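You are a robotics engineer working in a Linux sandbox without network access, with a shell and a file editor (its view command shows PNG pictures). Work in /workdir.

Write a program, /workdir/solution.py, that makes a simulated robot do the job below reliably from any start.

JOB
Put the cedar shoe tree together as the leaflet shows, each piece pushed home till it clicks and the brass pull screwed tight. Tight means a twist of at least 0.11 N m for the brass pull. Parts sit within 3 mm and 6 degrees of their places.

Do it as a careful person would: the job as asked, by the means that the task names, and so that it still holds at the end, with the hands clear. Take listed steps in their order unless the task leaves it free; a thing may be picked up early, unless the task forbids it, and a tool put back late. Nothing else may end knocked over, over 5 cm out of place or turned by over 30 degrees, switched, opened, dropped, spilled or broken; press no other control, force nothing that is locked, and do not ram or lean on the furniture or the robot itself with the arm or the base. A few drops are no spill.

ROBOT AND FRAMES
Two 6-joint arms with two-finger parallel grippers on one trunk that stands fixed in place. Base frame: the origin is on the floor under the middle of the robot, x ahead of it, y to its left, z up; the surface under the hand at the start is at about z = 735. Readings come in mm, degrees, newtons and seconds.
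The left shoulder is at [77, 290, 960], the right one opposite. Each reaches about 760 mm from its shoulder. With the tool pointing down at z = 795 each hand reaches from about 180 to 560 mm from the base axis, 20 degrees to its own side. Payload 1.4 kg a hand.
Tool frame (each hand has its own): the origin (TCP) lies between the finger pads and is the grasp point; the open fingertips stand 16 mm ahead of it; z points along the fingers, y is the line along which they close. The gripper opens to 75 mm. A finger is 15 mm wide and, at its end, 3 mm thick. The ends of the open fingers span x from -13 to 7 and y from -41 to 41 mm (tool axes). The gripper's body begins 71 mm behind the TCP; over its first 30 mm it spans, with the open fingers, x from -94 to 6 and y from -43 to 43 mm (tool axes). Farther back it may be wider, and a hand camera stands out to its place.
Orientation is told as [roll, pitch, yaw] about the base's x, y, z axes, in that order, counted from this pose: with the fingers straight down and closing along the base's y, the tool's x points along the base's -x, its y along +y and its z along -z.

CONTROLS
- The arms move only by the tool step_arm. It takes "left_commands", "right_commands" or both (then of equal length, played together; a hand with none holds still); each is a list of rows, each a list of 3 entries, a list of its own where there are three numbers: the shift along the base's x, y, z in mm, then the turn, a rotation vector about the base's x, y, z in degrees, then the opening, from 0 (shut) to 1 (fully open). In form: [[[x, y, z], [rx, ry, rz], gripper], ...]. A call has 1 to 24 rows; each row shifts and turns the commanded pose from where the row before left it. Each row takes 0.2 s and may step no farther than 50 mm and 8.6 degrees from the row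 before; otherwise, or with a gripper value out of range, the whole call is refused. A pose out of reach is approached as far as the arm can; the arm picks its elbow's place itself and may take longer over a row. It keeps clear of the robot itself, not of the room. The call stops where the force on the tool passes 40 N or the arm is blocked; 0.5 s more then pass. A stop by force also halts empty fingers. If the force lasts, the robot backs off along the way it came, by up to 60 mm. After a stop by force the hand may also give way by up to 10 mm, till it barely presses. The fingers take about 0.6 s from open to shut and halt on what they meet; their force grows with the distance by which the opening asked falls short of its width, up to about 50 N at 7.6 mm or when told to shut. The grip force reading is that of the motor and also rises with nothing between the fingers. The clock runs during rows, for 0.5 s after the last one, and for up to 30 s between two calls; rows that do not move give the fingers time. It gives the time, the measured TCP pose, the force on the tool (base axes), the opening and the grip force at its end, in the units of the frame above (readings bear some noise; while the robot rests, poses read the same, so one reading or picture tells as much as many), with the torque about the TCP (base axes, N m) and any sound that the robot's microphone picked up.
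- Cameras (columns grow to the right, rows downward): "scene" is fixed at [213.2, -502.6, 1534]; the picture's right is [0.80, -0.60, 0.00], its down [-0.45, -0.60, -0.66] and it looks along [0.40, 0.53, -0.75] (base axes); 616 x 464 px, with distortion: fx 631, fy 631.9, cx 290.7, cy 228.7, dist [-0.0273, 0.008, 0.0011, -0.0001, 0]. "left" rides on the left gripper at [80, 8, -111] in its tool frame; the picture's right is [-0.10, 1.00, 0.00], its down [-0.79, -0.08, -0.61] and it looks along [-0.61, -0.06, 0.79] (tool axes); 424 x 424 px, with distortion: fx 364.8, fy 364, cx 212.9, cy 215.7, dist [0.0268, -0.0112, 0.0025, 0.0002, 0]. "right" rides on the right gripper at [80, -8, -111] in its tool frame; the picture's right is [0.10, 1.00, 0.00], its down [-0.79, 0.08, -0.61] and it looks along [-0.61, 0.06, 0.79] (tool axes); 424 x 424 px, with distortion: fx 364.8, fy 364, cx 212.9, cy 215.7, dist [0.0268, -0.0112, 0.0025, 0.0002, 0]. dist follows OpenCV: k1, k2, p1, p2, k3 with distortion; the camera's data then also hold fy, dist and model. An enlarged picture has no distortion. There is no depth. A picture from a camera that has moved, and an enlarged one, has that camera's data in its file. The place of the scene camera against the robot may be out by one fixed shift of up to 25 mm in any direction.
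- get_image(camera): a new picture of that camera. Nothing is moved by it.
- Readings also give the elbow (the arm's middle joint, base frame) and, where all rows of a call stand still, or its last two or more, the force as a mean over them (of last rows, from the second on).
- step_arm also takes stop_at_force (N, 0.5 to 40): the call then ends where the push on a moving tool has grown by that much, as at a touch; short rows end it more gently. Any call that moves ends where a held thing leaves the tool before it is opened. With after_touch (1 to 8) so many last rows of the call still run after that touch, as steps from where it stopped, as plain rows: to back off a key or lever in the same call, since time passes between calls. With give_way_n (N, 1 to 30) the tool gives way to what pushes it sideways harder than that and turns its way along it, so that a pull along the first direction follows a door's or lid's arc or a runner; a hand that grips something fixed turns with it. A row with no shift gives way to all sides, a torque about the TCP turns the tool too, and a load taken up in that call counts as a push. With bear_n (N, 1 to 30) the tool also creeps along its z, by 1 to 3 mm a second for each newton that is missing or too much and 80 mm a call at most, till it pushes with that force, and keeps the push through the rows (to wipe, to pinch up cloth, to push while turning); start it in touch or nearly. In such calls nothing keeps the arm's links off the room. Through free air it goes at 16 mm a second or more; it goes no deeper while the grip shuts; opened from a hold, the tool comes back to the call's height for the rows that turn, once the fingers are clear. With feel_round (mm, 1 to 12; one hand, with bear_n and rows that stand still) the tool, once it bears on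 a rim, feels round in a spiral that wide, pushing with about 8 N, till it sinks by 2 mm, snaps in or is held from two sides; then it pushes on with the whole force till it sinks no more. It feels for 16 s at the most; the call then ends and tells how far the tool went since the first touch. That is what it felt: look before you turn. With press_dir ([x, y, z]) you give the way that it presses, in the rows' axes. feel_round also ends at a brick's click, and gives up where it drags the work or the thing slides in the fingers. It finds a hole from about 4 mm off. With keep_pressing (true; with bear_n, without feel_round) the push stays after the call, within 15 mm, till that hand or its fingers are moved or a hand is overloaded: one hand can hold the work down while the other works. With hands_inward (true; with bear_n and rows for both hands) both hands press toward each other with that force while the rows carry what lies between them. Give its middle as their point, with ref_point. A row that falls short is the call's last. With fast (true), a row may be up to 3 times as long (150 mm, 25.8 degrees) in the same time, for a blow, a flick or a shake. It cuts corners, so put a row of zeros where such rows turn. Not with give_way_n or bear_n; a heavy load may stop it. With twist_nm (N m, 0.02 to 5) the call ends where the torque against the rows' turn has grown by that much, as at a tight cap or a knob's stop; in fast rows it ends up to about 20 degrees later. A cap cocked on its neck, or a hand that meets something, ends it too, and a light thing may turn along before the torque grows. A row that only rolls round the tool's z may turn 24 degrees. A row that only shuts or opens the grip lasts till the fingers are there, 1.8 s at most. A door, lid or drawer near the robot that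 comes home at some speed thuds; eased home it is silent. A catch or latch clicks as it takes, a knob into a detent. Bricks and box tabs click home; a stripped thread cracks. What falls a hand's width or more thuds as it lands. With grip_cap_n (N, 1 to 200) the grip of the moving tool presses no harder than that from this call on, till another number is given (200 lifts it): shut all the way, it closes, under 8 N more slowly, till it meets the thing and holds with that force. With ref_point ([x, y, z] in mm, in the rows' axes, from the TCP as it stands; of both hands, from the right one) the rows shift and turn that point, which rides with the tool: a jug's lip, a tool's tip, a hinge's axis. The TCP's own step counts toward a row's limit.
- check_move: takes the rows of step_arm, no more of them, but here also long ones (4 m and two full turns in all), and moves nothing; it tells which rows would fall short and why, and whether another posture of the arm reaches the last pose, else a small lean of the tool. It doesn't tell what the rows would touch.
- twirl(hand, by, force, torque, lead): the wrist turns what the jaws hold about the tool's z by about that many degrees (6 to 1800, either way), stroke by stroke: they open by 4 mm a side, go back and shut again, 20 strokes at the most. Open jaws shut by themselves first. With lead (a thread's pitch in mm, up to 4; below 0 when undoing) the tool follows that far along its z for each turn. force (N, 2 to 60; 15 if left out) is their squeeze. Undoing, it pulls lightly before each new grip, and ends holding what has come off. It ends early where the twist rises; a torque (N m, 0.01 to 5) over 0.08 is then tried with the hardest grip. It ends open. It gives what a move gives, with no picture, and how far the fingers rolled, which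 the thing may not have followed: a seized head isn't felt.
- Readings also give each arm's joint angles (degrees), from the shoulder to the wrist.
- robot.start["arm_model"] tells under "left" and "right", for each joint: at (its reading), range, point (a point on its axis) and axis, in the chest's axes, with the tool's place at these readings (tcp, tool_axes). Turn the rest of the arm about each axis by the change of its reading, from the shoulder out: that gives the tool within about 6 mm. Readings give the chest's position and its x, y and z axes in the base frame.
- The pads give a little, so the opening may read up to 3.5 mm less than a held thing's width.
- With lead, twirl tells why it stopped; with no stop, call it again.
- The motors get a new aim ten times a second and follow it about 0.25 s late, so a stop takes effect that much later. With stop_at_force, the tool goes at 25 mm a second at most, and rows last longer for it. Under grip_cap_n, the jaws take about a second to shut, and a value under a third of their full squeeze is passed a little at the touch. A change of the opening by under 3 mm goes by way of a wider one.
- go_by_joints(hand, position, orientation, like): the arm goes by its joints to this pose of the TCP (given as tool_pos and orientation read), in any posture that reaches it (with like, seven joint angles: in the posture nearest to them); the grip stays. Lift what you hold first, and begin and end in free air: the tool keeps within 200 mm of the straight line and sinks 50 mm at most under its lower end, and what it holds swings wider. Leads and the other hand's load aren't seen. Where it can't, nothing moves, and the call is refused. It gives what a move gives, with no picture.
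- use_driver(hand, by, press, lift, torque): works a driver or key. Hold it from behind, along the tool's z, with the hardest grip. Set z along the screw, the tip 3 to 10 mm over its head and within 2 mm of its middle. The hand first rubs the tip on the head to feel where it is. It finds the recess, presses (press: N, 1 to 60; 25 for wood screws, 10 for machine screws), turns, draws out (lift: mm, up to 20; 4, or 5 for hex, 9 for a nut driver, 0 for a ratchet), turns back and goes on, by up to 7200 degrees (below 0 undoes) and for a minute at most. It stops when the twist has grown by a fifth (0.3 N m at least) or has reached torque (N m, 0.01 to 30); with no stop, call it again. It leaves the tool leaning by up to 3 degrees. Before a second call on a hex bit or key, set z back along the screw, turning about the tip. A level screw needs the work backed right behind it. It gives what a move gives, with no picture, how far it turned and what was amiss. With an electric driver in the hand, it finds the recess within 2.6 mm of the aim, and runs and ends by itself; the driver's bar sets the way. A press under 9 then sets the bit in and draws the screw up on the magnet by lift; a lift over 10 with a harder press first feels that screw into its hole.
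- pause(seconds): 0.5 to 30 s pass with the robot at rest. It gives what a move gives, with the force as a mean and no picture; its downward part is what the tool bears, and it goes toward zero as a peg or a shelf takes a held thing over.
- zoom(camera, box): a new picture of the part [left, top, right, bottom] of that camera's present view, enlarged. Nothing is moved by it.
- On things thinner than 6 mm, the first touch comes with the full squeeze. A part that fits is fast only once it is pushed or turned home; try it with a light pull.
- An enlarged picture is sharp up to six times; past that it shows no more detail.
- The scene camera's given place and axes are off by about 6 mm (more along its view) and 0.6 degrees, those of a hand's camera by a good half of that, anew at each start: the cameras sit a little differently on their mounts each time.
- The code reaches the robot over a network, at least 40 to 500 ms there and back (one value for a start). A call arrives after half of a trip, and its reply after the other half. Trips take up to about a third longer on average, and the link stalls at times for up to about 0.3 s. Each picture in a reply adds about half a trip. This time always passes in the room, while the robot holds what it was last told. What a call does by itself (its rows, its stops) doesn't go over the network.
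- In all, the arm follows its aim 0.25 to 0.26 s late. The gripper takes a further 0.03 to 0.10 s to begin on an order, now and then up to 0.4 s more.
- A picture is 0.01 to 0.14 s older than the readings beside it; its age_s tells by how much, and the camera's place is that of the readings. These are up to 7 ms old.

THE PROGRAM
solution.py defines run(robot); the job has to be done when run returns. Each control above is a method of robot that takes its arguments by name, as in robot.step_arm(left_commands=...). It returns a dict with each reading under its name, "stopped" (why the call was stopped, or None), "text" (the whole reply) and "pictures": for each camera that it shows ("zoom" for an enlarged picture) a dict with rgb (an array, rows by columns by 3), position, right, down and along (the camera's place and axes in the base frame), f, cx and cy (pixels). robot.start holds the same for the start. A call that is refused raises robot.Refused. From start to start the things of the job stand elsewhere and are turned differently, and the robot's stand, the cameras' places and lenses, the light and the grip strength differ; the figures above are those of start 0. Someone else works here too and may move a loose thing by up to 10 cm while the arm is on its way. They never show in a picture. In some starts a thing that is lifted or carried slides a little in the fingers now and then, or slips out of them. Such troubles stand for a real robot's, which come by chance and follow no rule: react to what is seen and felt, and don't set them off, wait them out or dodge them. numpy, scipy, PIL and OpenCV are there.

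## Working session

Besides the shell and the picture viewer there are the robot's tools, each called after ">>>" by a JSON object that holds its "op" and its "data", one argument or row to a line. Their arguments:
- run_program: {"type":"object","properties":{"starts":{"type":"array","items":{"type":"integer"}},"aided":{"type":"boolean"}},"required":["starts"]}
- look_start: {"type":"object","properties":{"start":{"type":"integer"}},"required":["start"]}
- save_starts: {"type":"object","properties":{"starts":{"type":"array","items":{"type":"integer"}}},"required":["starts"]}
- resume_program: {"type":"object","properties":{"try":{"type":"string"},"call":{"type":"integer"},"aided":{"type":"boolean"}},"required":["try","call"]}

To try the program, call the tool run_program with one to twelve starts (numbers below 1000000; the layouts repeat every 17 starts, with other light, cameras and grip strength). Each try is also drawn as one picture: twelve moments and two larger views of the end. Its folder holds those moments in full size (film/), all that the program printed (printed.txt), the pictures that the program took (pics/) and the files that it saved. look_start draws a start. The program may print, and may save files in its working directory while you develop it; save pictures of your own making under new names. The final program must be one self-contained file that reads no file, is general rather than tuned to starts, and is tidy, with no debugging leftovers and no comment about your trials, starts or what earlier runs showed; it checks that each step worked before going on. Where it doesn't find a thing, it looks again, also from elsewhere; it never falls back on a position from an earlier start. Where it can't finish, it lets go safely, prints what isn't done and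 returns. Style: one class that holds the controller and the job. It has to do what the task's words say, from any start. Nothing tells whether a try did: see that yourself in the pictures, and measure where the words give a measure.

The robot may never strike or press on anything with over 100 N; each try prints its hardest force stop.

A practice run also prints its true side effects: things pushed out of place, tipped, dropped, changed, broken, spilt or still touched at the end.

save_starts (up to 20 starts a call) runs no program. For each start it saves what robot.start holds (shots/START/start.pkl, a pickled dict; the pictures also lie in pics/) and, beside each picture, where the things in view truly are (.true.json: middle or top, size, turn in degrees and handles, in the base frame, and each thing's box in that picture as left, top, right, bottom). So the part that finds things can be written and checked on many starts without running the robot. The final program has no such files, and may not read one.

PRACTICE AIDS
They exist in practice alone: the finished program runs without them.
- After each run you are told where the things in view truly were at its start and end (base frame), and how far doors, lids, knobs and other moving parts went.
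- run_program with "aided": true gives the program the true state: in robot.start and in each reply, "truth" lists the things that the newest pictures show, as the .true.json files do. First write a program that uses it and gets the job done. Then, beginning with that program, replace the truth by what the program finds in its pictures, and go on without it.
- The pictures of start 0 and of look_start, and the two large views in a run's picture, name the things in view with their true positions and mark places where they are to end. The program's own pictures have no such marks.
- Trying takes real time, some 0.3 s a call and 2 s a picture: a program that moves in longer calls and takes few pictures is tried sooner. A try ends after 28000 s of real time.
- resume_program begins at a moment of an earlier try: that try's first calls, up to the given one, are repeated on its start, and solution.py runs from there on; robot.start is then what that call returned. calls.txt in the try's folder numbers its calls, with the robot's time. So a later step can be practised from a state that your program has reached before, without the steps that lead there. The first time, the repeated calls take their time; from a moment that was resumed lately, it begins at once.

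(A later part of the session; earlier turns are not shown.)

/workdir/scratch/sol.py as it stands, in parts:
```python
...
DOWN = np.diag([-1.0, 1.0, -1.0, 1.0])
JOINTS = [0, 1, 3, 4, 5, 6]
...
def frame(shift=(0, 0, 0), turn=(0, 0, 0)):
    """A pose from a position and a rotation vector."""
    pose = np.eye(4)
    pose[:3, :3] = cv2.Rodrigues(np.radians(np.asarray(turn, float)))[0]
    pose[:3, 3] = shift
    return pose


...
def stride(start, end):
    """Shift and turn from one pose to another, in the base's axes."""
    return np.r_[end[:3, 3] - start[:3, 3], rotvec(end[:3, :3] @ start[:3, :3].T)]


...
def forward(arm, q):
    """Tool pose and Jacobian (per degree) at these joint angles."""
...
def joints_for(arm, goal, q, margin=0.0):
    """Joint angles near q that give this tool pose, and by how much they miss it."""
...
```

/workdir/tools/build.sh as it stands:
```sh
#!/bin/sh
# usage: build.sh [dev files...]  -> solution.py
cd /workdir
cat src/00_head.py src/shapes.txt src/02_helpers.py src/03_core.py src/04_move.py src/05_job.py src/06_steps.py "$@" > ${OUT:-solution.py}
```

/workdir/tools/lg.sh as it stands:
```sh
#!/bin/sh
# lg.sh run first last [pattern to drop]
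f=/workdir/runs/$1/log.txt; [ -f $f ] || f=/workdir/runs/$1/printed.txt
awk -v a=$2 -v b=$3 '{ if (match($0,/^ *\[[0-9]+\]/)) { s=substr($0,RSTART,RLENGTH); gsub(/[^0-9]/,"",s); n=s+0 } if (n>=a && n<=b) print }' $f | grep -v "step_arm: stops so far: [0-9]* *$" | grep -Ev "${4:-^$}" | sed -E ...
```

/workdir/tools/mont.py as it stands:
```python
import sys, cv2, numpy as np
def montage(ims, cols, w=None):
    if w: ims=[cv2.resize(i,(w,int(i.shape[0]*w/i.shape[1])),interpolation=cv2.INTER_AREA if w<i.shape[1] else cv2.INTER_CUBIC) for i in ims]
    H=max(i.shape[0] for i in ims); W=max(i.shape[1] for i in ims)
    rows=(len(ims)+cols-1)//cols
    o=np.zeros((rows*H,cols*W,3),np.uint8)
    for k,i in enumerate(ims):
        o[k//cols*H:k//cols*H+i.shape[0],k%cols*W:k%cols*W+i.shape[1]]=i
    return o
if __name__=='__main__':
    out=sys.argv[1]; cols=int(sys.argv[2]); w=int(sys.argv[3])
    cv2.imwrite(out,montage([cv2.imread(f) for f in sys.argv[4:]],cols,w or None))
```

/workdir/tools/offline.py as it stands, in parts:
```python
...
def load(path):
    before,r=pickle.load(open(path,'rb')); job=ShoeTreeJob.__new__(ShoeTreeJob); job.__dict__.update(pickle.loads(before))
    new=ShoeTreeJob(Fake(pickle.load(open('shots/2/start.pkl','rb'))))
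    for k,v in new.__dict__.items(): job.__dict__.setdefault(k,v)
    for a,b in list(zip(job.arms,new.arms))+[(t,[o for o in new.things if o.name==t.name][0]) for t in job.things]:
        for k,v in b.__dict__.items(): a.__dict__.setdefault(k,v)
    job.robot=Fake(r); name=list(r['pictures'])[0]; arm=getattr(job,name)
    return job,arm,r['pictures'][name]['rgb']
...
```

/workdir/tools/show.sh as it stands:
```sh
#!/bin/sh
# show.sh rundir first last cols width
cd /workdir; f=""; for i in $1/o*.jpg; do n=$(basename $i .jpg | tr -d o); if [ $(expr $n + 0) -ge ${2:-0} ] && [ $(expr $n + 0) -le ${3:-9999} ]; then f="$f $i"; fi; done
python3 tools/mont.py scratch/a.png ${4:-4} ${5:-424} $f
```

```bash
cd /workdir && tools/show.sh runs/027_start5 92 105 4 424 && W=170 tools/lg.sh 027_start17 0 150 "^$" | cut -c1-170 | head -230
```

```text
[1] move left to [283.6 390. 940.9] miss [-0.7 0.3 -0.4 0.2 0.3 0.1]
[2] move right to [342.1 -221.3 984.9] miss [-0.4 -1.3 -0.8 -0.3 0.2 0.]
[3] track right fingers: True q=[0.84, 0.84] shown=0.67 n=110 [3. 1.2 -1.6 -0. 0. -0.] 
[3] detect right toe block: True (array([536.6, -40.3, 735.]), -86) vs truth [4.9 1.8 0.] 
[3] detect right side wing: True (array([519.3, -73.4, 735.]), -109) vs truth [5.7 2.3 0.] 
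[3] detect right heel block: True (array([543.5, 97.5, 735.]), -114) vs truth [-3.4 7.6 0.] 
[3] detect right first tube: True (array([431.1, 35.3, 739.5]), -120) 
[3] detect right brass pull: True (array([378.8, -87.7, 735.]), 0) 
[4] move left to [318.3 157.9 986.8] miss [-0.4 -0.4 -0.2 0. 0.3 -0.1]
[5] track left fingers: True q=[0.76, 0.76] shown=0.67 n=110 [-2.7 0.1 0.5 0.1 0. -0.1] 
[5] track left toe block: True q=[0.94] shown=0.55 n=52 [0.6 -16.8 -21.9 -2.2 1.8 -3.4] vs truth [9.5 1.1 0.] 
[5] track left side wing: True q=[1.0] shown=0.67 n=62 [0.4 -1.6 1.8 -0.7 -1. 0.1] vs truth [13.8 0.8 0.] 
[5] track left heel block: True q=[0.98] shown=0.86 n=89 [-2. 0.9 -0.5 -0. -0.1 -0.] vs truth [17.5 -0.8 0.] 
[5] track left first tube: False q=[0.12, 0.54] shown=1.00 n=97 
[5] detect left first tube: True (array([407.8, 41.7, 753.]), -122) 
[5] detect left second tube: True (array([441.5, 19.9, 753.]), -122) 
[5] track left brass pull: True q=[1.0] shown=1.00 n=41 [1.1 -1.3 -0.1 0.1 0.3 0.2] 
[5] CHECKPOINT side_wing t 10.7
[5] wing misfit [35.9 -19. 0. 0. 0. -22.3]
[5] PICK right toe block
[6] move left to [283.6 390. 940.9] miss [-0.5 0.5 0.2 0.1 -0. -0.1]
[8] move right to [562.5 -147.8 834.6] miss [1.1 1.5 1.4 0.1 -0.4 0.]
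[9] track right toe block: True q=[0.85] shown=1.00 n=234 [-8. -1.9 4.9 -0.7 -0.8 -0.3] vs truth [18.1 -0.4 0.] 
[9] track right side wing: True q=[0.87] shown=0.88 n=199 [0.2 0.1 -0.3 0.3 0.3 0.4] vs truth [16.9 -0.4 0.] 
[9] track right heel block: True q=[0.9] shown=1.00 n=115 [0. -0.3 -0.1 -0. -0. 0.1] vs truth [14.1 2.6 0.] 
[10] move right to [563.7 -103.5 806.8] miss [2.2 1.2 8.4 0.7 -0.4 0.3]
[12] track right toe block: True q=[0.97] shown=0.74 n=181 [-3. 4.4 2. 0.6 0.4 -0.1] vs truth [17.4 2.2 0.] 
[12] track right heel block: True q=[0.9] shown=1.00 n=129 [0. -0.3 -1.3 -0. -0.3 0.1] vs truth [17.7 4.1 0.] 
[12] track right second tube: True q=[0.87] shown=0.38 n=54 [0.4 -0.5 0.5 -0.1 -0.1 0.] 
[13] move right to [567.5 -100.9 802.2] miss [-2.8 0.1 -5.8 0.3 0.8 0.4]
[15] move right to [567.2 -82.2 755.8] miss [3.2 2.7 1.1 0.4 -0.7 0.1]
[16] move right to [567.2 -82.2 755.8] miss [9.4 1.9 13.5 0.8 -2.2 -0.]
Trouble with the side wing: the right hand fell 19 mm short of its goal.
[18] RECOVER
[19] gap right 85.0 -> 75.0 force 0.2
[20] move right to [575. -103.1 826.8] miss [8.2 1.4 15.2 0.7 -2.5 -0.3]
[22] move right to [575. -103.1 826.8] miss [-3.5 0.6 -8.2 -0.4 1. 0.4]
[24] move right to [571.6 -138.9 841.3] miss [-4.5 -2.2 -23. -1. 3.1 -0.2]
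[28] move right to [283.6 -390. 940.9] miss [-9.7 -1.2 -23.8 2.4 0.7 -1.]
Trouble with the right hand: the right hand fell 26 mm short of its goal.
[29] wing misfit [36.9 -19.2 0. 0. 0. -21.5]
[29] PICK right toe block
[30] move right to [561.4 -141. 834.3] miss [-9.2 -3.4 -26.8 -1. 2.9 -0.4]
[32] move right to [561.4 -141. 834.3] miss [0.8 1.2 1.4 0.2 -0.1 0.4]
[33] track right toe block: True q=[0.26, 0.88] shown=1.00 n=240 [-0.5 20.5 -0.8 0.6 0.4 -7.7] vs truth [8. 3.3 0.] 
[33] track right side wing: True q=[0.81] shown=0.81 n=186 [4.5 -11.7 0.9 -0.7 -0.9 1.4] vs truth [20.6 0.9 0.] 
[33] track right heel block: True q=[0.88] shown=1.00 n=116 [0. -0.4 -0.2 0.1 -0. 0.1] vs truth [18.3 3.9 0.] 
[33] track right second tube: True q=[0.8] shown=0.41 n=50 [0.5 0.1 0.1 0. -0. -0.] 
[34] move right to [576.9 -102.4 806.7] miss [0. 1. -0.5 0. 0.3 0.3]
[35] track right toe block: True q=[0.98] shown=0.77 n=187 [-1.9 0.2 0.4 0.1 0.2 -0.1] vs truth [19.4 1.6 0.] 
[35] track right heel block: True q=[1.0] shown=0.80 n=105 [0.1 0.4 -0.5 0.1 -0.1 -0.1] vs truth [17.4 4.4 0.] 
[36] move right to [577.1 -99.4 802.] miss [1.2 0.8 1. 0.3 -0.3 0.2]
[37] move right to [582.5 -81.2 755.8] miss [2.5 3.2 5.7 0.1 -0.8 0.1]
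[39] move right to [582.5 -81.2 755.8] miss [1.6 0.3 0.4 0.2 -0.6 -0.]
[40] move right to [582.5 -81.2 755.8] miss [0.8 1. 1.2 -0. -0.2 0.1]
[41] gap right 0 -> 51.2 force 38.9
[42] track right toe block held: True q=[0.88] shown=0.67 n=154 [-1.4 1.5 1.3 -1.4 1.6 -1.6] vs truth [19.3 1.9 -0.6] 
[42] PUT toe block [304. -80. 735.] -90
 [43] step_arm: right hand out of reach, approached as far as the arm can: row 5 (row 5: the arm can't take that pose from this posture; short by 11.0 mm and 0.0 degrees)
[44] move right to [314.8 -122.3 828.7] miss [266.3 40.8 -11.6 1.2 -2.7 -8.6]
Trouble with the side wing: the right hand fell 268 mm short of its goal.
[46] RECOVER
[47] track right toe block held: True q=[0.78, 0.85] shown=0.71 n=162 [0.9 -1. 0.4 -2.6 -1.2 0.8] vs truth [22.8 3.8 1.2] 
[47] track right second tube: True q=[0.85] shown=0.36 n=64 [-2.9 2.9 1.2 0.5 0.6 -0.2] 
[47] PUT toe block [577.1 -37.2 735.] -97
[48] move right to [582.3 -80.1 811.8] miss [1. 1.7 -3.3 0.2 -0.6 -0.2]
[49] move right to [582.3 -80.1 811.8] miss [-1.3 -1.1 0.1 -0. -0.1 -0.]
[50] track right toe block held: True q=[0.72, 0.86] shown=0.71 n=161 [0.5 1. 0.1 -0. -0.2 -1.3] vs truth [22.3 3. -1.2] 
[50] track right side wing: True q=[0.87] shown=0.24 n=67 [-2.3 1.2 -1.3 0.1 0.3 -0.] vs truth [20.6 1.2 0.] 
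[50] track right second tube: True q=[0.91] shown=0.34 n=61 [-0. 0.5 0.7 -0.1 0. -0.2] 
[51] move right to [582.3 -79.5 766.9] miss [-5.1 -1.9 -2. -0.7 0.6 0.]
[54] track right toe block held: True q=[0.94] shown=0.65 n=149 [-0.1 0.1 0.1 0.2 0.4 -0.] vs truth [17.7 0.9 -1.9] 
[54] track right side wing: True q=[0.97] shown=0.19 n=56 [1.5 -3.2 -2.1 -0.5 -0.4 0.1] vs truth [20.8 1.1 0.] 
[55] move right to [582.3 -79.4 755.] miss [0.2 0.8 5.7 0.2 -0.4 0.1]
[56] gap right 66.9 -> 67.0 force 0.1
[57] move right to [578.4 -99.7 818.2] miss [3. 1. 5.3 0.1 -0.9 -0.2]
[59] move right to [576.5 -134.8 846.6] miss [2.5 2.1 4.3 0.4 -0.3 -0.2]
[61] track right toe block: True q=[0.97] shown=0.80 n=201 [4.4 -1. -0.1 -0.1 -0.1 0.6] vs truth [19. -0.7 0.] 
[61] track right side wing: True q=[0.85] shown=0.53 n=131 [3.6 -0.1 -0.3 -0.1 -0.3 -0.1] vs truth [20.9 1. 0.] 
[61] track right heel block: True q=[0.9] shown=1.00 n=116 [-0.1 0.1 0.4 -0. 0.1 0.] vs truth [18.9 3.6 0.] 
[61] track right second tube: True q=[0.94] shown=0.39 n=53 [0. 0.1 -0. 0. 0. 0.1] 
[63] move right to [283.6 -390. 940.9] miss [3.6 2.4 13.5 -0.7 -0.1 0.4]
[64] wing misfit [44.1 -36.6 0. 0. 0. -15.2]
[64] PICK right toe block
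[66] move right to [572. -137.9 834.3] miss [0.9 -4.6 0.1 0.3 0.1 -0.2]
[67] track right toe block: True q=[0.79, 0.79] shown=1.00 n=236 [-2. -1.9 0.2 -0. -0.1 0.3] vs truth [20.5 1.8 0.] 
[67] track right side wing: True q=[0.81] shown=0.60 n=139 [-0.1 0.1 -0.3 -0.1 0. -0.1] vs truth [20.9 1. 0.] 
[67] track right heel block: True q=[0.92] shown=1.00 n=114 [0. 0. -0.1 0. -0. 0.] vs truth [19. 3.6 0.] 
[67] track right second tube: True q=[0.87] shown=0.31 n=40 [0. 0. 0. -0. -0. -0.] 
[68] move right to [577.8 -100.1 806.7] miss [0.4 -3.6 -3.2 0.5 0.1 0.1]
[69] track right toe block: True q=[0.97] shown=0.80 n=192 [0.4 0.8 0.4 0.1 0. -0.1] vs truth [20.5 1.9 0.] 
[69] track right side wing: True q=[0.8] shown=0.34 n=88 [-0.3 -0.1 -0.1 0. 0. 0.] vs truth [20.8 1.1 0.] 
[69] track right heel block: True q=[1.0] shown=0.76 n=100 [-0. 0.2 0.1 0. 0. -0.1] vs truth [19. 3.6 0.] 
[70] move right to [578.2 -98.3 802.] miss [1.7 -2.7 1.4 0.6 0. 0.4]
[71] move right to [583.4 -80. 755.8] miss [0.7 -2.1 1. 0.6 -0.3 0.1]
[72] move right to [583.4 -80. 755.8] miss [0.2 -1. 1.3 0.6 -0.2 0.1]
[73] move right to [583.4 -80. 755.8] miss [0.5 0.5 3.5 -0.2 -0.3 -0.1]
[74] gap right 0 -> 51.5 force 36.1
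[75] track right toe block held: True q=[0.86] shown=0.67 n=155 [-3.1 1.1 1.6 -1.3 2. -1.1] vs truth [18.9 4.3 -1.1] 
[75] PUT toe block [304. -80. 735.] -90
[77] move right to [314.9 -123.8 831.9] miss [3.8 0.9 12.2 -0.5 -0.1 -0.4]
[79] track right toe block held: True q=[0.41, 0.94] shown=0.74 n=169 [2.2 0.8 0.3 -2.9 -2.4 -1.6] vs truth [26.9 12. 6.6] 
[80] move right to [314.1 -122.4 768.9] miss [-1.3 -1.3 9.5 -0.3 0.1 -0.1]
[82] track right toe block held: True q=[0.93] shown=0.75 n=170 [0.1 -0. 0. -0.1 -0.1 0.] vs truth [27.2 13.6 3.] 
[82] track right second tube: False q=[0.37] shown=0.77 n=56 
[82] detect right second tube: True (array([443.7, 23.9, 753.]), -122) 
[82] track right brass pull: True q=[0.94] shown=0.83 n=67 [0.5 2.9 -0.9 0.1 0.4 0.1] 
[83] move right to [314.1 -122.3 756.8] miss [3.1 1.2 8.6 0.4 -0.4 0.1]
[84] gap right 66.9 -> 67.0 force 0.1
[85] move right to [314.5 -142.6 820.8] miss [4.1 3.2 10.9 0.5 -0.8 0.1]
[87] move right to [318.2 -176.1 854.] miss [3.3 1.2 8.9 0.4 -0.8 0.]
[89] track right toe block: True q=[0.96] shown=0.73 n=187 [7.5 -8.7 -0.1 -0.5 -0.4 3.2] vs truth [22.2 6.8 0.] 
[89] track right brass pull: True q=[1.0] shown=1.00 n=66 [4.4 0.4 1.3 0.2 -0.5 -0.2] 
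[89] PICK right side wing
[90] move right to [473.3 -155.9 835.8] miss [1. 0.5 -2.1 0.1 -0.1 0.]
[91] track right side wing: True q=[0.96] shown=1.00 n=203 [2.6 -1. -6. -0.5 -0.4 -0.1] vs truth [20.3 2. 0.] 
[91] track right heel block: True q=[0.95] shown=1.00 n=105 [-0.2 0.6 -2. 0.1 -0.4 -0.1] vs truth [20.8 4. 0.] 
[91] track right first tube: True q=[0.94] shown=0.41 n=41 [-0.1 -0. 0.1 -0. -0. -0.1] 
[91] track right second tube: True q=[0.97] shown=0.45 n=43 [0. -0.1 0.1 -0. -0. -0.] 
[91] track right brass pull: True q=[0.98] shown=1.00 n=80 [0.7 -0.8 -0.2 0.1 0. 0.3] 
[92] move right to [486.4 -120.7 806.7] miss [-1.1 -0.4 -1.6 -0.1 -0.2 0.3]
[93] track right side wing: True q=[0.98] shown=0.91 n=187 [-1.7 -1.6 0.7 0. 0.1 0.2] vs truth [19.8 2.5 0.] 
[93] track right heel block: True q=[1.0] shown=0.55 n=66 [-0. 0.1 -0.5 0. -0.1 0.] vs truth [21.1 3.7 0.] 
[94] move right to [487. -119. 802.] miss [0.8 -0.5 -1.3 -0. -0.2 -0.2]
[95] move right to [493.3 -103.2 755.] miss [-2.9 -1.5 0.3 -0. -0.1 0.3]
[96] move right to [493.3 -103.2 755.] miss [0. 0.2 3. 0.1 -0.5 0.2]
[97] move right to [493.3 -103.2 755.] miss [1.5 -0.1 2.8 0.1 -0.3 -0.1]
[98] gap right 0 -> 24.1 force 33.9
[99] track right side wing held: True q=[0.98] shown=0.88 n=171 [-0.8 -0.3 0.6 0.6 0.2 0.4] vs truth [19.3 3. -0.] 
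[99] track right first tube: True q=[0.87] shown=0.31 n=46 [-0.4 0.1 0.4 0.1 0.1 0.1] 
[99] track right second tube: True q=[0.91] shown=0.53 n=71 [0.3 -0.5 -0.2 -0. -0.1 0.] 
[100] move right to [244.3 -129.9 835.3] miss [4.2 2.4 11.3 -0.1 -0.3 -0.2]
[102] track right side wing held: True q=[0.95] shown=0.88 n=171 [-0.3 0.1 0.3 0.5 0.2 -0.1] vs truth [20.2 9.3 4.4] 
[102] track right toe block: True q=[0.88] shown=0.47 n=130 [-5.6 2. 4.2 0.3 0.6 0.2] vs truth [17.7 5.7 0.] 
[103] move right to [247. -129.3 769.8] miss [-4.8 -4.1 7.6 -0.3 0.5 -0.1]
[105] move right to [247. -129.3 769.8] miss [-2.1 -1.4 7.6 -0. -0.1 0.2]
[107] move right to [247. -129.3 769.8] miss [0.3 1. 8.6 0.5 -0.2 -0.2]
[109] track right side wing held: True q=[0.92] shown=0.88 n=171 [0.1 0.1 0.1 0.2 -0. -0.1] vs truth [17.6 6.9 -1.] 
[109] track right toe block: True q=[0.95] shown=0.40 n=99 [-0.4 -0.9 -0.7 -0.2 -0. 0.] vs truth [17.7 5.8 0.] 
[110] move right to [255.5 -128.7 760.2] miss [-1.6 -0.9 8.4 0.2 -0.4 -0.1]
[112] move right to [255.5 -128.7 760.2] miss [1.5 0.9 8.6 0.8 -0.5 0.2]
[114] move right to [255.5 -128.7 760.2] miss [0.9 1.9 8.7 0.6 -0.7 0.3]
[116] track right side wing held: True q=[0.94] shown=0.88 n=172 [0. 0. 0. 0.1 0. -0.] vs truth [17.3 7.5 -0.4] 
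[116] track right toe block: True q=[0.87] shown=0.36 n=87 [-0.1 -0.9 -0.6 -0.1 -0.1 0.2] vs truth [17.8 5.8 0.] 
[117] move right to [255.6 -128.7 759.2] miss [2.4 1.5 9.7 0.6 -0.8 -0.]
[119] move right to [255.6 -128.7 759.2] miss [2.1 1.5 9.5 0.7 -1. 0.]
[121] move right to [255.6 -128.7 759.2] miss [1.4 1.4 9.3 0.5 -0.5 0.]
[123] move right to [255.6 -128.7 759.2] miss [-1.1 -1.3 7.5 0.2 -0.2 -0.1]
[125] move right to [255.6 -128.7 756.7] miss [2. 2. 9.6 0.5 -0.7 0.1]
[126] gap right 30.0 -> 30.0 force 0.1
[127] move right to [257.8 -126.4 821.4] miss [5.8 4.3 9.4 0.8 -1. 0.1]
[129] move right to [286.9 -145.1 837.] miss [0.8 0.3 4.6 0.1 -0.2 -0.2]
[130] track right toe block: True q=[0.96] shown=0.59 n=153 [2.5 1.2 0.3 0. -0.1 -0.3] vs truth [18.4 4.4 0.] 
[130] track right side wing: True q=[0.98] shown=0.73 n=159 [1.5 -2. -0.1 -0. -0. 1.7] vs truth [19.1 6. 0.] 
[130] track right brass pull: True q=[1.0] shown=0.93 n=74 [1.2 -1.1 0.4 0.1 -0.1 -0.3] 
[130] wing misfit [-2. -16.9 0. 0. 0. 1.9]
 [131] step_arm: right hand out of reach, approached as far as the arm can: row 7 (row 7: the arm would meet the robot's body; short by 11.0 mm and 1.0 degrees) 
[131] move right to [235.5 -135.5 755.] miss [-3.7 -1.9 56.9 0. -0.1 0.1]
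[133] move right to [235.5 -135.5 755.] miss [-1.3 -1.6 3. -0.1 -0.4 0.1]
[134] move right to [250.5 -134.7 755.] miss [-0.8 0.1 -1.5 0.3 0.2 -0.2]
[135] track right toe block: True q=[1.0] shown=0.19 n=43 [0.7 1.6 -0.7 -0.1 -0.1 0.1] vs truth [16.6 5.1 0.] 
[135] track right side wing: True q=[0.88] shown=0.63 n=120 [-3. -0.7 -0. -0. 0. -1.8] vs truth [16.9 8.3 0.] 
[135] wing misfit [-5.1 -9.9 0. 0. 0. -0.]
[136] move right to [258.1 -134.7 755.] miss [-5.2 -0.4 -2.1 0. 1.3 0.]
[137] track right toe block: True q=[0.95] shown=0.32 n=73 [-1.2 3.9 -0.1 0. -0. -0.1] vs truth [16.7 5.1 0.] 
[137] track right side wing: True q=[0.88] shown=0.63 n=119 [0.4 -1.9 -0. -0. 0. -0.2] vs truth [17.1 8. 0.] 
[137] wing misfit [-3.6 -10.1 0. 0. 0. -0.1]
[138] move right to [264.4 -133.3 755.] miss [-3.1 -0.8 -1.5 0.4 1.1 -0.2]
[139] track right toe block: True q=[0.94] shown=0.30 n=68 [1.7 9.4 -0.1 0. 0. -1.4] vs truth [16.2 3.9 0.] 
[139] track right side wing: True q=[0.93] shown=0.63 n=119 [-0. -1.8 -0. -0. 0. -1.3] vs truth [15.8 7.2 0.] 
[139] wing misfit [-4.8 -9.7 0. 0. 0. -0.2]
[140] move right to [260. -133.7 810.] miss [3.5 3.6 -3.3 0.8 -0.1 0.3]
[142] move right to [299.4 -145.5 837.] miss [3.5 1.5 -4.6 0.5 0.1 -0.2]
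[144] track right toe block: True q=[0.97] shown=0.62 n=159 [0.4 1.7 0.3 0. -0. -0.3] vs truth [16.1 3.7 0.] 
[144] track right side wing: True q=[0.94] shown=0.79 n=168 [2. 0.5 -0.3 0.1 -0.1 0.1] vs truth [16.2 5.8 0.] 
[144] track right second tube: True q=[0.8] shown=0.84 n=63 [-0.5 -2.8 -0.1 -0. -0. 0.5] 
[144] track right brass pull: True q=[0.98] shown=1.00 n=79 [-1.1 -0.8 0.1 0.1 0.1 -0.2] 
[144] wing misfit [-2.8 -10.3 0. 0. 0. 0.1]
Trouble with the side wing: the side wing does not go onto its pins.
[144] RECOVER
[145] move right to [283.6 -390. 940.9] miss [4.7 8. -0.3 -0.7 0.6 0.5]
[146] wing misfit [-2.8 -10.3 0. 0. 0. 0.1]
[146] PICK right side wing
[147] move right to [278.2 -180. 835.8] miss [0.5 -0.6 -0. 0.7 0.2 -0.1]
[148] track right toe block: True q=[0.89] shown=0.81 n=195 [-1.2 -1.8 -0.2 -0.3 0.2 0.4] vs truth [17.8 3.8 0.] 
[148] track right side wing: True q=[0.94] shown=1.00 n=201 [0.4 -0.1 0.1 0. 0. -0.] vs truth [18.1 5.2 0.] 
[148] track right brass pull: True q=[0.99] shown=1.00 n=70 [-0.1 -0.2 0. -0. 0. -0.] 
[149] move right to [277.3 -143.1 806.7] miss [0.5 -2.9 2.6 0.5 -0.2 0.]
[150] track right toe block: True q=[0.95] shown=0.63 n=155 [-1.2 0.8 0.8 0.1 0.1 -0.1] vs truth [17.7 4. 0.] 
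[150] track right side wing: True q=[0.95] shown=0.90 n=185 [0. 0.1 0. 0. 0. -0.1] vs truth [18.1 5.2 0.] 
```

View /workdir/scratch/a.png

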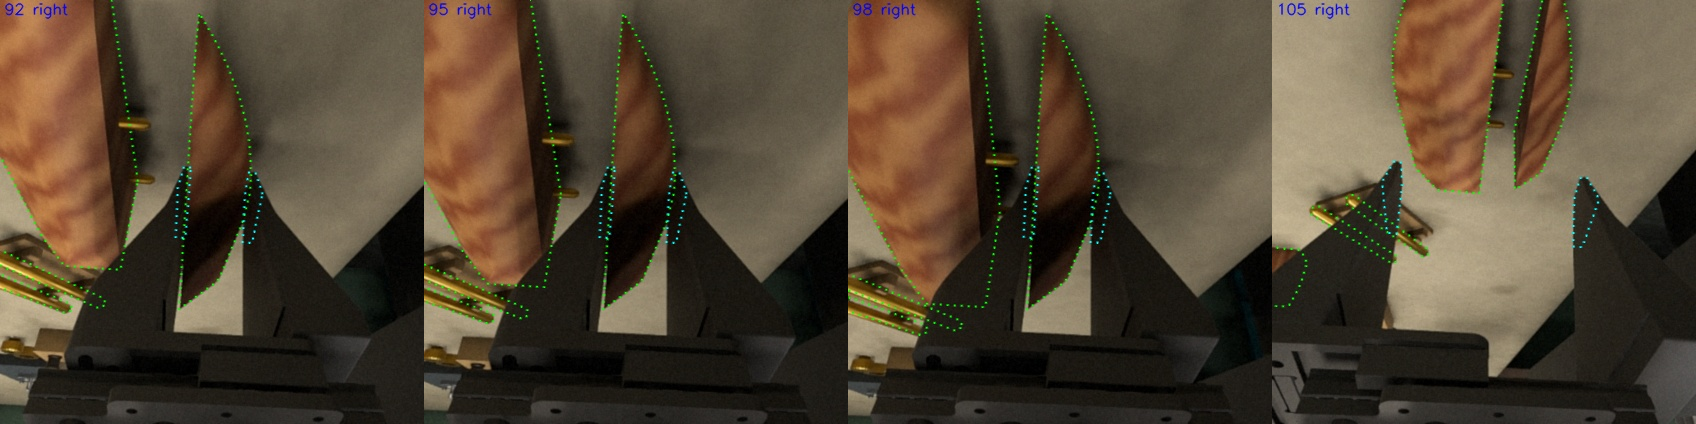

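```bash
cd /workdir && cat scratch/t24.py; cat tools/offline.py; cat scratch/t22.out | cut -c1-220
```

```text
import pickle,sys,numpy as np
np.set_printoptions(suppress=True,precision=1,linewidth=220)
log=pickle.load(open(f'runs/{sys.argv[1]}/log.pkl','rb'))
a,b=int(sys.argv[2]),int(sys.argv[3]); h=sys.argv[4]
cmd=0
for n,(name,kw,out) in enumerate(log,1):
    rows=kw.get(h+'_commands')
    if rows: cmd=cmd+np.sum([r[0] for r in rows],0)
    if a<=n<=b and name=='step_arm':
        print(n,out['t'],len(rows or []),np.sum([r[0] for r in rows],0) if rows else '', 'pos',out[h+'_tool_pos'],'pos-cmd',np.array(out[h+'_tool_pos'])-cmd-np.array(log[0][2].get(h+'_tool_pos',[0,0,0]))*0,'F',out[h+'_force'],'q',out[h+'_joint angles'][:4])
    elif a<=n<=b: print(n,name,kw)
import sys,pickle,json,time,importlib.util,subprocess,os
import numpy as np,cv2
sys.path.insert(0,'tools'); from mont import montage
np.set_printoptions(suppress=True,linewidth=200,precision=1)
subprocess.run('tools/build.sh',env=dict(os.environ,OUT='scratch/sol.py'),check=True)
sys.path.insert(0,'scratch'); import sol; from sol import *
class Fake:
    def __init__(s,st): s.start=st; s.reply=st
    def get_image(s,camera): return s.reply
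def draw(job,view,rgb,things,k=1):
    im=cv2.resize(np.ascontiguousarray(rgb[...,::-1]),None,fx=k,fy=k)
    for t in things:
        if t is not None and t.pose is None: continue
        pieces=t.pieces if t else view.grippers[view.arm.name][:2]
        for part in pieces:
            P,n=outline(view,part,job.seen_from(view,t),4)
            for p in project(view,P):
                if abs(p).max()<2000: cv2.circle(im,tuple(np.round(((p+.5)*k-.5)*4).astype(int)),3,(0,255,0) if t else (255,255,0),-1,cv2.LINE_AA,2)
    return im
def replay(path):
    before,r=pickle.load(open(path,'rb')); job=ShoeTreeJob.__new__(ShoeTreeJob); job.__dict__.update(pickle.loads(before))
    refresh(job); job.robot=Fake(r); name=list(r['pictures'])[0]; arm=getattr(job,name); view=job.picture(arm)
    return job,view,r['pictures'][name]['rgb']

def refresh(job):
    new=ShoeTreeJob(Fake(pickle.load(open('shots/2/start.pkl','rb'))))
    for t in job.things:
        n=[o for o in new.things if o.name==t.name][0]
        merged=len(t.pieces)>1 and t.name=='toe block'
        for k,v in n.__dict__.items():
            if k not in('pose','holder') : setattr(t,k,v)
        if merged: t.pieces=t.pieces+new.wing.pieces

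def load(path):
    before,r=pickle.load(open(path,'rb')); job=ShoeTreeJob.__new__(ShoeTreeJob); job.__dict__.update(pickle.loads(before))
    new=ShoeTreeJob(Fake(pickle.load(open('shots/2/start.pkl','rb'))))
    for k,v in new.__dict__.items(): job.__dict__.setdefault(k,v)
    for a,b in list(zip(job.arms,new.arms))+[(t,[o for o in new.things if o.name==t.name][0]) for t in job.things]:
        for k,v in b.__dict__.items(): a.__dict__.setdefault(k,v)
    job.robot=Fake(r); name=list(r['pictures'])[0]; arm=getattr(job,name)
    return job,arm,r['pictures'][name]['rgb']
def edges(job,view,rgb,thing,pieces,pose,k=3,crop=True):
    """green: close edge, yellow: edge but far, red: none"""
    im=cv2.resize(np.ascontiguousarray(rgb[...,::-1]),None,fx=k,fy=k,interpolation=cv2.INTER_CUBIC); allp=[]
    others=[solid(p,q,MARGINS[p.material]) for p,q in job.solids(view,thing)]
    for part in pieces:
        scale=max(apply(pose,part.points)[:,2].mean(),60)/view.focal[0]
        P,N=outline(view,part,pose,max(2,1.2/scale)); px=project(view,P)
        keep=((px>5)&(px<view.size-6)).all(1)
        keep[keep]=~covered(P[keep],part.material,others+[solid(o,pose,.3) for o in pieces if o is not part])
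        if not keep.any(): continue
        P,N,px=P[keep],N[keep],px[keep]; off,found=find_edges(view,px,N,part.material,np.ceil(max(1.5,.8/scale))); allp.append(px)
        for p,o,f in zip(px,off,found):
            cv2.circle(im,tuple(np.round(((p+.5)*k-.5)*4).astype(int)),6,(0,0,255) if not f else (0,255,0) if abs(o*scale)<max(.45,.8*scale) else (0,255,255),-1,cv2.LINE_AA,2)
    if crop and allp:
        px=np.vstack(allp); c=(px.min(0)+px.max(0))/2; h=max((px.max(0)-px.min(0)).max()/2+15,40)
        M=np.float32([[1,0,-(c[0]-h)*k],[0,1,-(c[1]-h)*k]]); im=cv2.warpAffine(im,M,(int(2*h*k),)*2); im=cv2.resize(im,(600,600))
    return im
026_start11/v003.pkl {('brass pull', 'fallen'): (0.91, 1.6, 1.0, 493), ('brass pull', 'up'): (1.0, 1.6, 1.0, 504), ('knurled nut', 'fallen'): (1.0, 0.3, 0.54, 571)}
026_start11/v005.pkl {('knurled nut', 'fallen'): (0.61, 0.3, 1.0, 383), ('knurled nut', 'up'): (0.63, 0.3, 1.0, 389)}
026_start11/v008.pkl {('tie bar', 'fallen'): (0.72, 0.3, 1.0, 561), ('?', 'fallen'): (0.52, 0.2, 1.0, 578), ('knurled nut', 'fallen'): (0.82, 0.1, 0.46, 638)}
026_start18/v003.pkl {('brass pull', 'fallen'): (0.9, 1.1, 1.0, 420), ('brass pull', 'up'): (1.0, 0.3, 1.0, 428)}
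026_start18/v005.pkl {('?', 'fallen'): (0.54, 0.1, 1.0, 480), ('tie bar', 'fallen'): (1.0, 0.1, 0.5, 416), ('tie bar', 'up'): (0.67, 0.2, 0.52, 404)}
026_start18/v008.pkl {('height ring', 'fallen'): (0.62, 0.6, 1.0, 629), ('tie bar', 'fallen'): (0.67, 0.4, 1.0, 542)}
026_start2/v003.pkl {('tie bar', 'fallen'): (0.62, 1.2, 0.79, 584)}
026_start2/v005.pkl {('knurled nut', 'fallen'): (0.63, 0.6, 1.0, 405), ('knurled nut', 'up'): (0.66, 2.0, 1.0, 407)}
026_start2/v008.pkl {('brass pull', 'up'): (1.0, 0.6, 1.0, 387), ('brass pull', 'fallen'): (0.57, 1.0, 1.0, 375)}
026_start23/v002.pkl {}
026_start23/v004.pkl {('brass pull', 'fallen'): (1.0, 2.1, 1.0, 526), ('brass pull', 'up'): (1.0, 1.0, 1.0, 539)}
026_start23/v007.pkl {('brass pull', 'fallen'): (0.84, 4.7, 0.66, 267), ('brass pull', 'up'): (0.96, 2.6, 0.68, 280), ('height ring', 'fallen'): (0.86, 0.9, 0.56, 642), ('knurled nut', 'fallen'): (0.81, 1.8, 0.58, 630)}
026_start24/v003.pkl {}
026_start24/v005.pkl {('knurled nut', 'fallen'): (1.0, 0.5, 0.42, 395)}
026_start24/v008.pkl {('brass pull', 'up'): (1.0, 0.3, 1.0, 431), ('brass pull', 'fallen'): (0.83, 1.3, 1.0, 420)}
026_start25/v003.pkl {('?', 'fallen'): (0.95, 0.1, 0.53, 533), ('tie bar', 'fallen'): (0.5, 1.6, 1.0, 570)}
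026_start25/v005.pkl {('?', 'fallen'): (0.6, 1.1, 1.0, 410), ('?', 'up'): (0.7, 1.3, 1.0, 421)}
026_start25/v008.pkl {('?', 'fallen'): (0.73, 1.1, 0.77, 533), ('?', 'up'): (0.61, 0.1, 0.71, 535)}
026_start25/v276.pkl {('?', 'fallen'): (0.76, 1.6, 1.0, 465), ('?', 'up'): (0.78, 1.8, 1.0, 447)}
026_start25/v278.pkl {('?', 'fallen'): (0.95, 0.7, 0.7, 562), ('?', 'up'): (0.64, 0.4, 0.8, 548), ('tie bar', 'fallen'): (0.73, 0.5, 0.43, 609)}
026_start25/v281.pkl {}
026_start25/v283.pkl {('?', 'fallen'): (0.76, 2.1, 1.0, 463), ('?', 'up'): (0.72, 2.2, 1.0, 445)}
026_start25/v285.pkl {('?', 'fallen'): (0.82, 0.8, 1.0, 565), ('?', 'up'): (0.63, 0.4, 1.0, 551), ('tie bar', 'fallen'): (1.0, 1.0, 0.46, 615)}
026_start25/v289.pkl {('?', 'fallen'): (0.64, 0.9, 1.0, 465), ('?', 'up'): (0.78, 2.0, 1.0, 446)}
026_start25/v291.pkl {('?', 'up'): (0.75, 3.5, 1.0, 257), ('?', 'fallen'): (0.51, 0.8, 1.0, 265)}
026_start25/v293.pkl {('?', 'fallen'): (0.79, 1.8, 1.0, 457), ('?', 'up'): (0.79, 1.7, 1.0, 440)}
026_start25/v295.pkl {('?', 'fallen'): (0.96, 1.4, 1.0, 561), ('?', 'up'): (0.55, 0.4, 0.94, 548), ('tie bar', 'fallen'): (1.0, 1.0, 0.46, 613)}
026_start25/v299.pkl {('?', 'fallen'): (0.76, 1.1, 1.0, 449), ('?', 'up'): (0.76, 1.3, 1.0, 435)}
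026_start25/v301.pkl {('?', 'fallen'): (0.84, 0.2, 0.78, 551), ('?', 'up'): (0.68, 0.3, 1.0, 546), ('tie bar', 'fallen'): (1.0, 0.8, 0.46, 610)}
026_start25/v304.pkl {('?', 'up'): (0.75, 2.0, 1.0, 225), ('?', 'fallen'): (0.5, 1.6, 1.0, 233)}
026_start27/v003.pkl {('brass pull', 'up'): (1.0, 0.7, 1.0, 442), ('brass pull', 'fallen'): (0.85, 1.0, 1.0, 432)}
026_start27/v005.pkl {('knurled nut', 'up'): (0.58, 0.6, 1.0, 381), ('knurled nut', 'fallen'): (0.55, 1.6, 0.88, 370), ('tie bar', 'fallen'): (0.52, 0.3, 1.0, 374)}
026_start27/v008.pkl {}
026_start3/v003.pkl {('brass pull', 'up'): (0.98, 0.3, 1.0, 364), ('brass pull', 'fallen'): (0.51, 0.3, 1.0, 349)}
026_start3/v005.pkl {('brass pull', 'fallen'): (0.88, 4.1, 1.0, 451), ('brass pull', 'up'): (1.0, 4.4, 1.0, 462)}
026_start3/v008.pkl {('tie bar', 'fallen'): (0.74, 0.5, 0.79, 548), ('tie bar', 'up'): (0.52, 0.1, 0.75, 561)}
026_start30/v002.pkl {('brass pull', 'up'): (1.0, 0.3, 1.0, 391), ('brass pull', 'fallen'): (0.68, 0.7, 1.0, 383)}
026_start30/v004.pkl {('last pin', 'up'): (0.77, 1.0, 1.0, 355), ('last pin', 'fallen'): (0.55, 2.0, 1.0, 351), ('knurled nut', 'fallen'): (0.73, 0.4, 1.0, 346), ('brass pull', 'fallen'): (0.89, 1.8, 0.95, 468)}
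026_start30/v007.pkl {('knurled nut', 'fallen'): (0.71, 0.4, 0.56, 606)}
026_start32/v003.pkl {('brass pull', 'fallen'): (0.79, 2.0, 1.0, 504), ('brass pull', 'up'): (0.83, 1.5, 1.0, 518)}
026_start32/v005.pkl {('knurled nut', 'fallen'): (0.63, 1.9, 0.65, 349), ('brass pull', 'fallen'): (1.0, 0.3, 1.0, 535), ('knurled nut', 'up'): (0.65, 0.5, 0.74, 360), ('brass pull', 'up'): (1.0, 0.3, 1.0, 548)}
026_start32/v008.pkl {('knurled nut', 'fallen'): (0.58, 0.9, 1.0, 585), ('brass pull', 'fallen'): (1.0, 2.6, 1.0, 287), ('brass pull', 'up'): (1.0, 0.7, 1.0, 304), ('knurled nut', 'up'): (0.59, 0.1, 1.0, 592)}
026_start33/v003.pkl {}
026_start33/v005.pkl {('?', 'up'): (0.7, 0.9, 1.0, 377)}
026_start33/v008.pkl {}
026_start5/v003.pkl {('brass pull', 'up'): (1.0, 0.7, 1.0, 348), ('brass pull', 'fallen'): (0.52, 1.0, 1.0, 341)}
026_start5/v005.pkl {('knurled nut', 'fallen'): (0.71, 2.2, 1.0, 372), ('knurled nut', 'up'): (0.79, 2.6, 1.0, 363)}
026_start5/v008.pkl {('?', 'fallen'): (0.73, 1.2, 0.78, 561), ('tie bar', 'fallen'): (0.6, 0.4, 0.63, 541), ('tie bar', 'up'): (0.54, 0.2, 0.59, 556)}
```

```bash
cd /workdir && cat > scratch/t40.py <<'E'
import sys; sys.path.insert(0,'tools')
from offline import *
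np.set_printoptions(suppress=True,linewidth=220,precision=2)
def data(run,name):
    log=pickle.load(open(f'runs/{run}/log.pkl','rb'))
    f=sorted(__import__('glob').glob(f'runs/{run}/v*.pkl'))[0]
    job,_,_=load(f); arm=getattr(job,name)
    st=pickle.load(open(f'runs/{run}/cp_side_wing.pkl','rb'))[1][name]
    # command at the checkpoint
    n0=pickle.load(open(f'runs/{run}/cp_side_wing.pkl','rb'))[0]; cmd=st.command.copy(); out=[]
    for n,(nm,kw,o) in enumerate(log,1):
        if n<=n0 or nm!='step_arm': continue
        for r in kw.get(name+'_commands',[]):
            p=cmd[:3,3]+r[0]; cmd=frame(turn=r[1])@cmd; cmd[:3,3]=p
        if o['stopped'] or 'out of reach' in o['text']: break
        if not kw.get(name+'_commands'): continue
        turn=Rotation.from_euler('xyz',o[name+'_orientation'],degrees=True); pose=frame(o[name+'_tool_pos'],turn.as_rotvec(degrees=True))@DOWN
        q=joints_for(arm,pose,np.array(o[name+'_joint angles'])[JOINTS],-5.0)[0]; qc=joints_for(arm,cmd,q,-5.0)[0]
        J=forward(arm,q)[1]; w=np.r_[np.degrees(np.array(o[name+'_force']))/1000,o[name+'_ft_torque']]
        out.append((n,q,qc-q,J.T@w,np.array(o[name+'_force']),stride(pose,cmd)))
    return out
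if __name__=='__main__':
  for run in ('027_start18','027_start21','027_start26','027_start5'):
    for name in('right','left'):
        d=data(run,name); D=np.array([x[2] for x in d]); T=np.array([x[3] for x in d]); print(run,name,len(d),'lag mean',D.mean(0),'sd',D.std(0))
        res=[]
        for j in range(6):
            A=np.c_[T[:,j],np.ones(len(T))]; c=np.linalg.lstsq(A,D[:,j],rcond=None)[0]; res.append((c[0],c[1],(D[:,j]-A@c).std()))
        print(np.array(res).T)
E
python3 scratch/t40.py
```

```text
027_start18 right 102 lag mean [-0.    0.21  0.11  0.07  0.08  0.02] sd [0.17 0.92 0.58 1.05 0.43 0.2 ]
[[ 0.04 -0.63 -0.43 -0.56 -2.04 -0.55]
 [-0.    0.12  0.14  0.13  0.03  0.03]
 [ 0.17  0.49  0.42  1.01  0.35  0.2 ]]
027_start18 left 170 lag mean [ 0.07 -0.   -0.07 -0.11 -0.09  0.01] sd [0.23 0.37 0.28 0.42 0.75 0.24]
[[-0.62 -0.49 -0.24  0.03 -3.57 -0.66]
 [ 0.05  0.01 -0.06 -0.11 -0.01  0.01]
 [ 0.17  0.33  0.25  0.42  0.51  0.24]]
027_start21 right 13 lag mean [ 0.03  0.09  0.55 -0.39  0.05  0.02] sd [0.1  0.9  0.44 0.39 0.18 0.2 ]
[[-0.14 -0.55 -0.15  0.23  0.73 -0.83]
 [ 0.01 -0.12  0.53 -0.42  0.01  0.04]
 [ 0.09  0.59  0.42  0.35  0.17  0.16]]
027_start21 left 1 lag mean [-0.07  0.08 -0.13 -0.03 -0.   -0.15] sd [0. 0. 0. 0. 0. 0.]
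[[-0.01  0.01 -0.01  0.    0.    0.  ]
 [-0.07  0.08 -0.13 -0.03 -0.   -0.15]
 [ 0.    0.    0.    0.    0.    0.  ]]
027_start26 right 97 lag mean [0.01 0.22 0.   0.07 0.16 0.01] sd [0.13 0.65 0.43 0.84 0.61 0.21]
[[-0.09 -0.68 -0.47 -1.16 -2.49  0.5 ]
 [ 0.01  0.13  0.02  0.15  0.07  0.  ]
 [ 0.13  0.37  0.28  0.73  0.46  0.21]]
027_start26 left 161 lag mean [ 0.09 -0.02 -0.06 -0.33 -0.16 -0.03] sd [0.22 0.35 0.27 0.78 0.61 0.29]
[[-0.54 -0.03 -0.31 -0.89 -3.14  0.39]
 [ 0.04 -0.02 -0.04 -0.29 -0.03 -0.03]
 [ 0.17  0.35  0.22  0.73  0.41  0.29]]
027_start5 right 180 lag mean [-0.05  0.21 -0.04 -0.05  0.07 -0.01] sd [0.16 0.53 0.38 0.62 0.53 0.23]
[[-0.1  -0.54 -0.3  -0.36 -2.4  -0.37]
 [-0.04  0.18 -0.01 -0.    0.01 -0.  ]
 [ 0.16  0.41  0.33  0.6   0.42  0.23]]
027_start5 left 170 lag mean [ 0.11  0.03 -0.15 -0.35 -0.11 -0.03] sd [0.21 0.38 0.37 1.09 0.63 0.3 ]
[[-0.39 -0.1  -0.27 -0.93 -2.98 -0.28]
 [ 0.07  0.03 -0.12 -0.3   0.01 -0.03]
 [ 0.18  0.38  0.33  1.03  0.48  0.3 ]]
```

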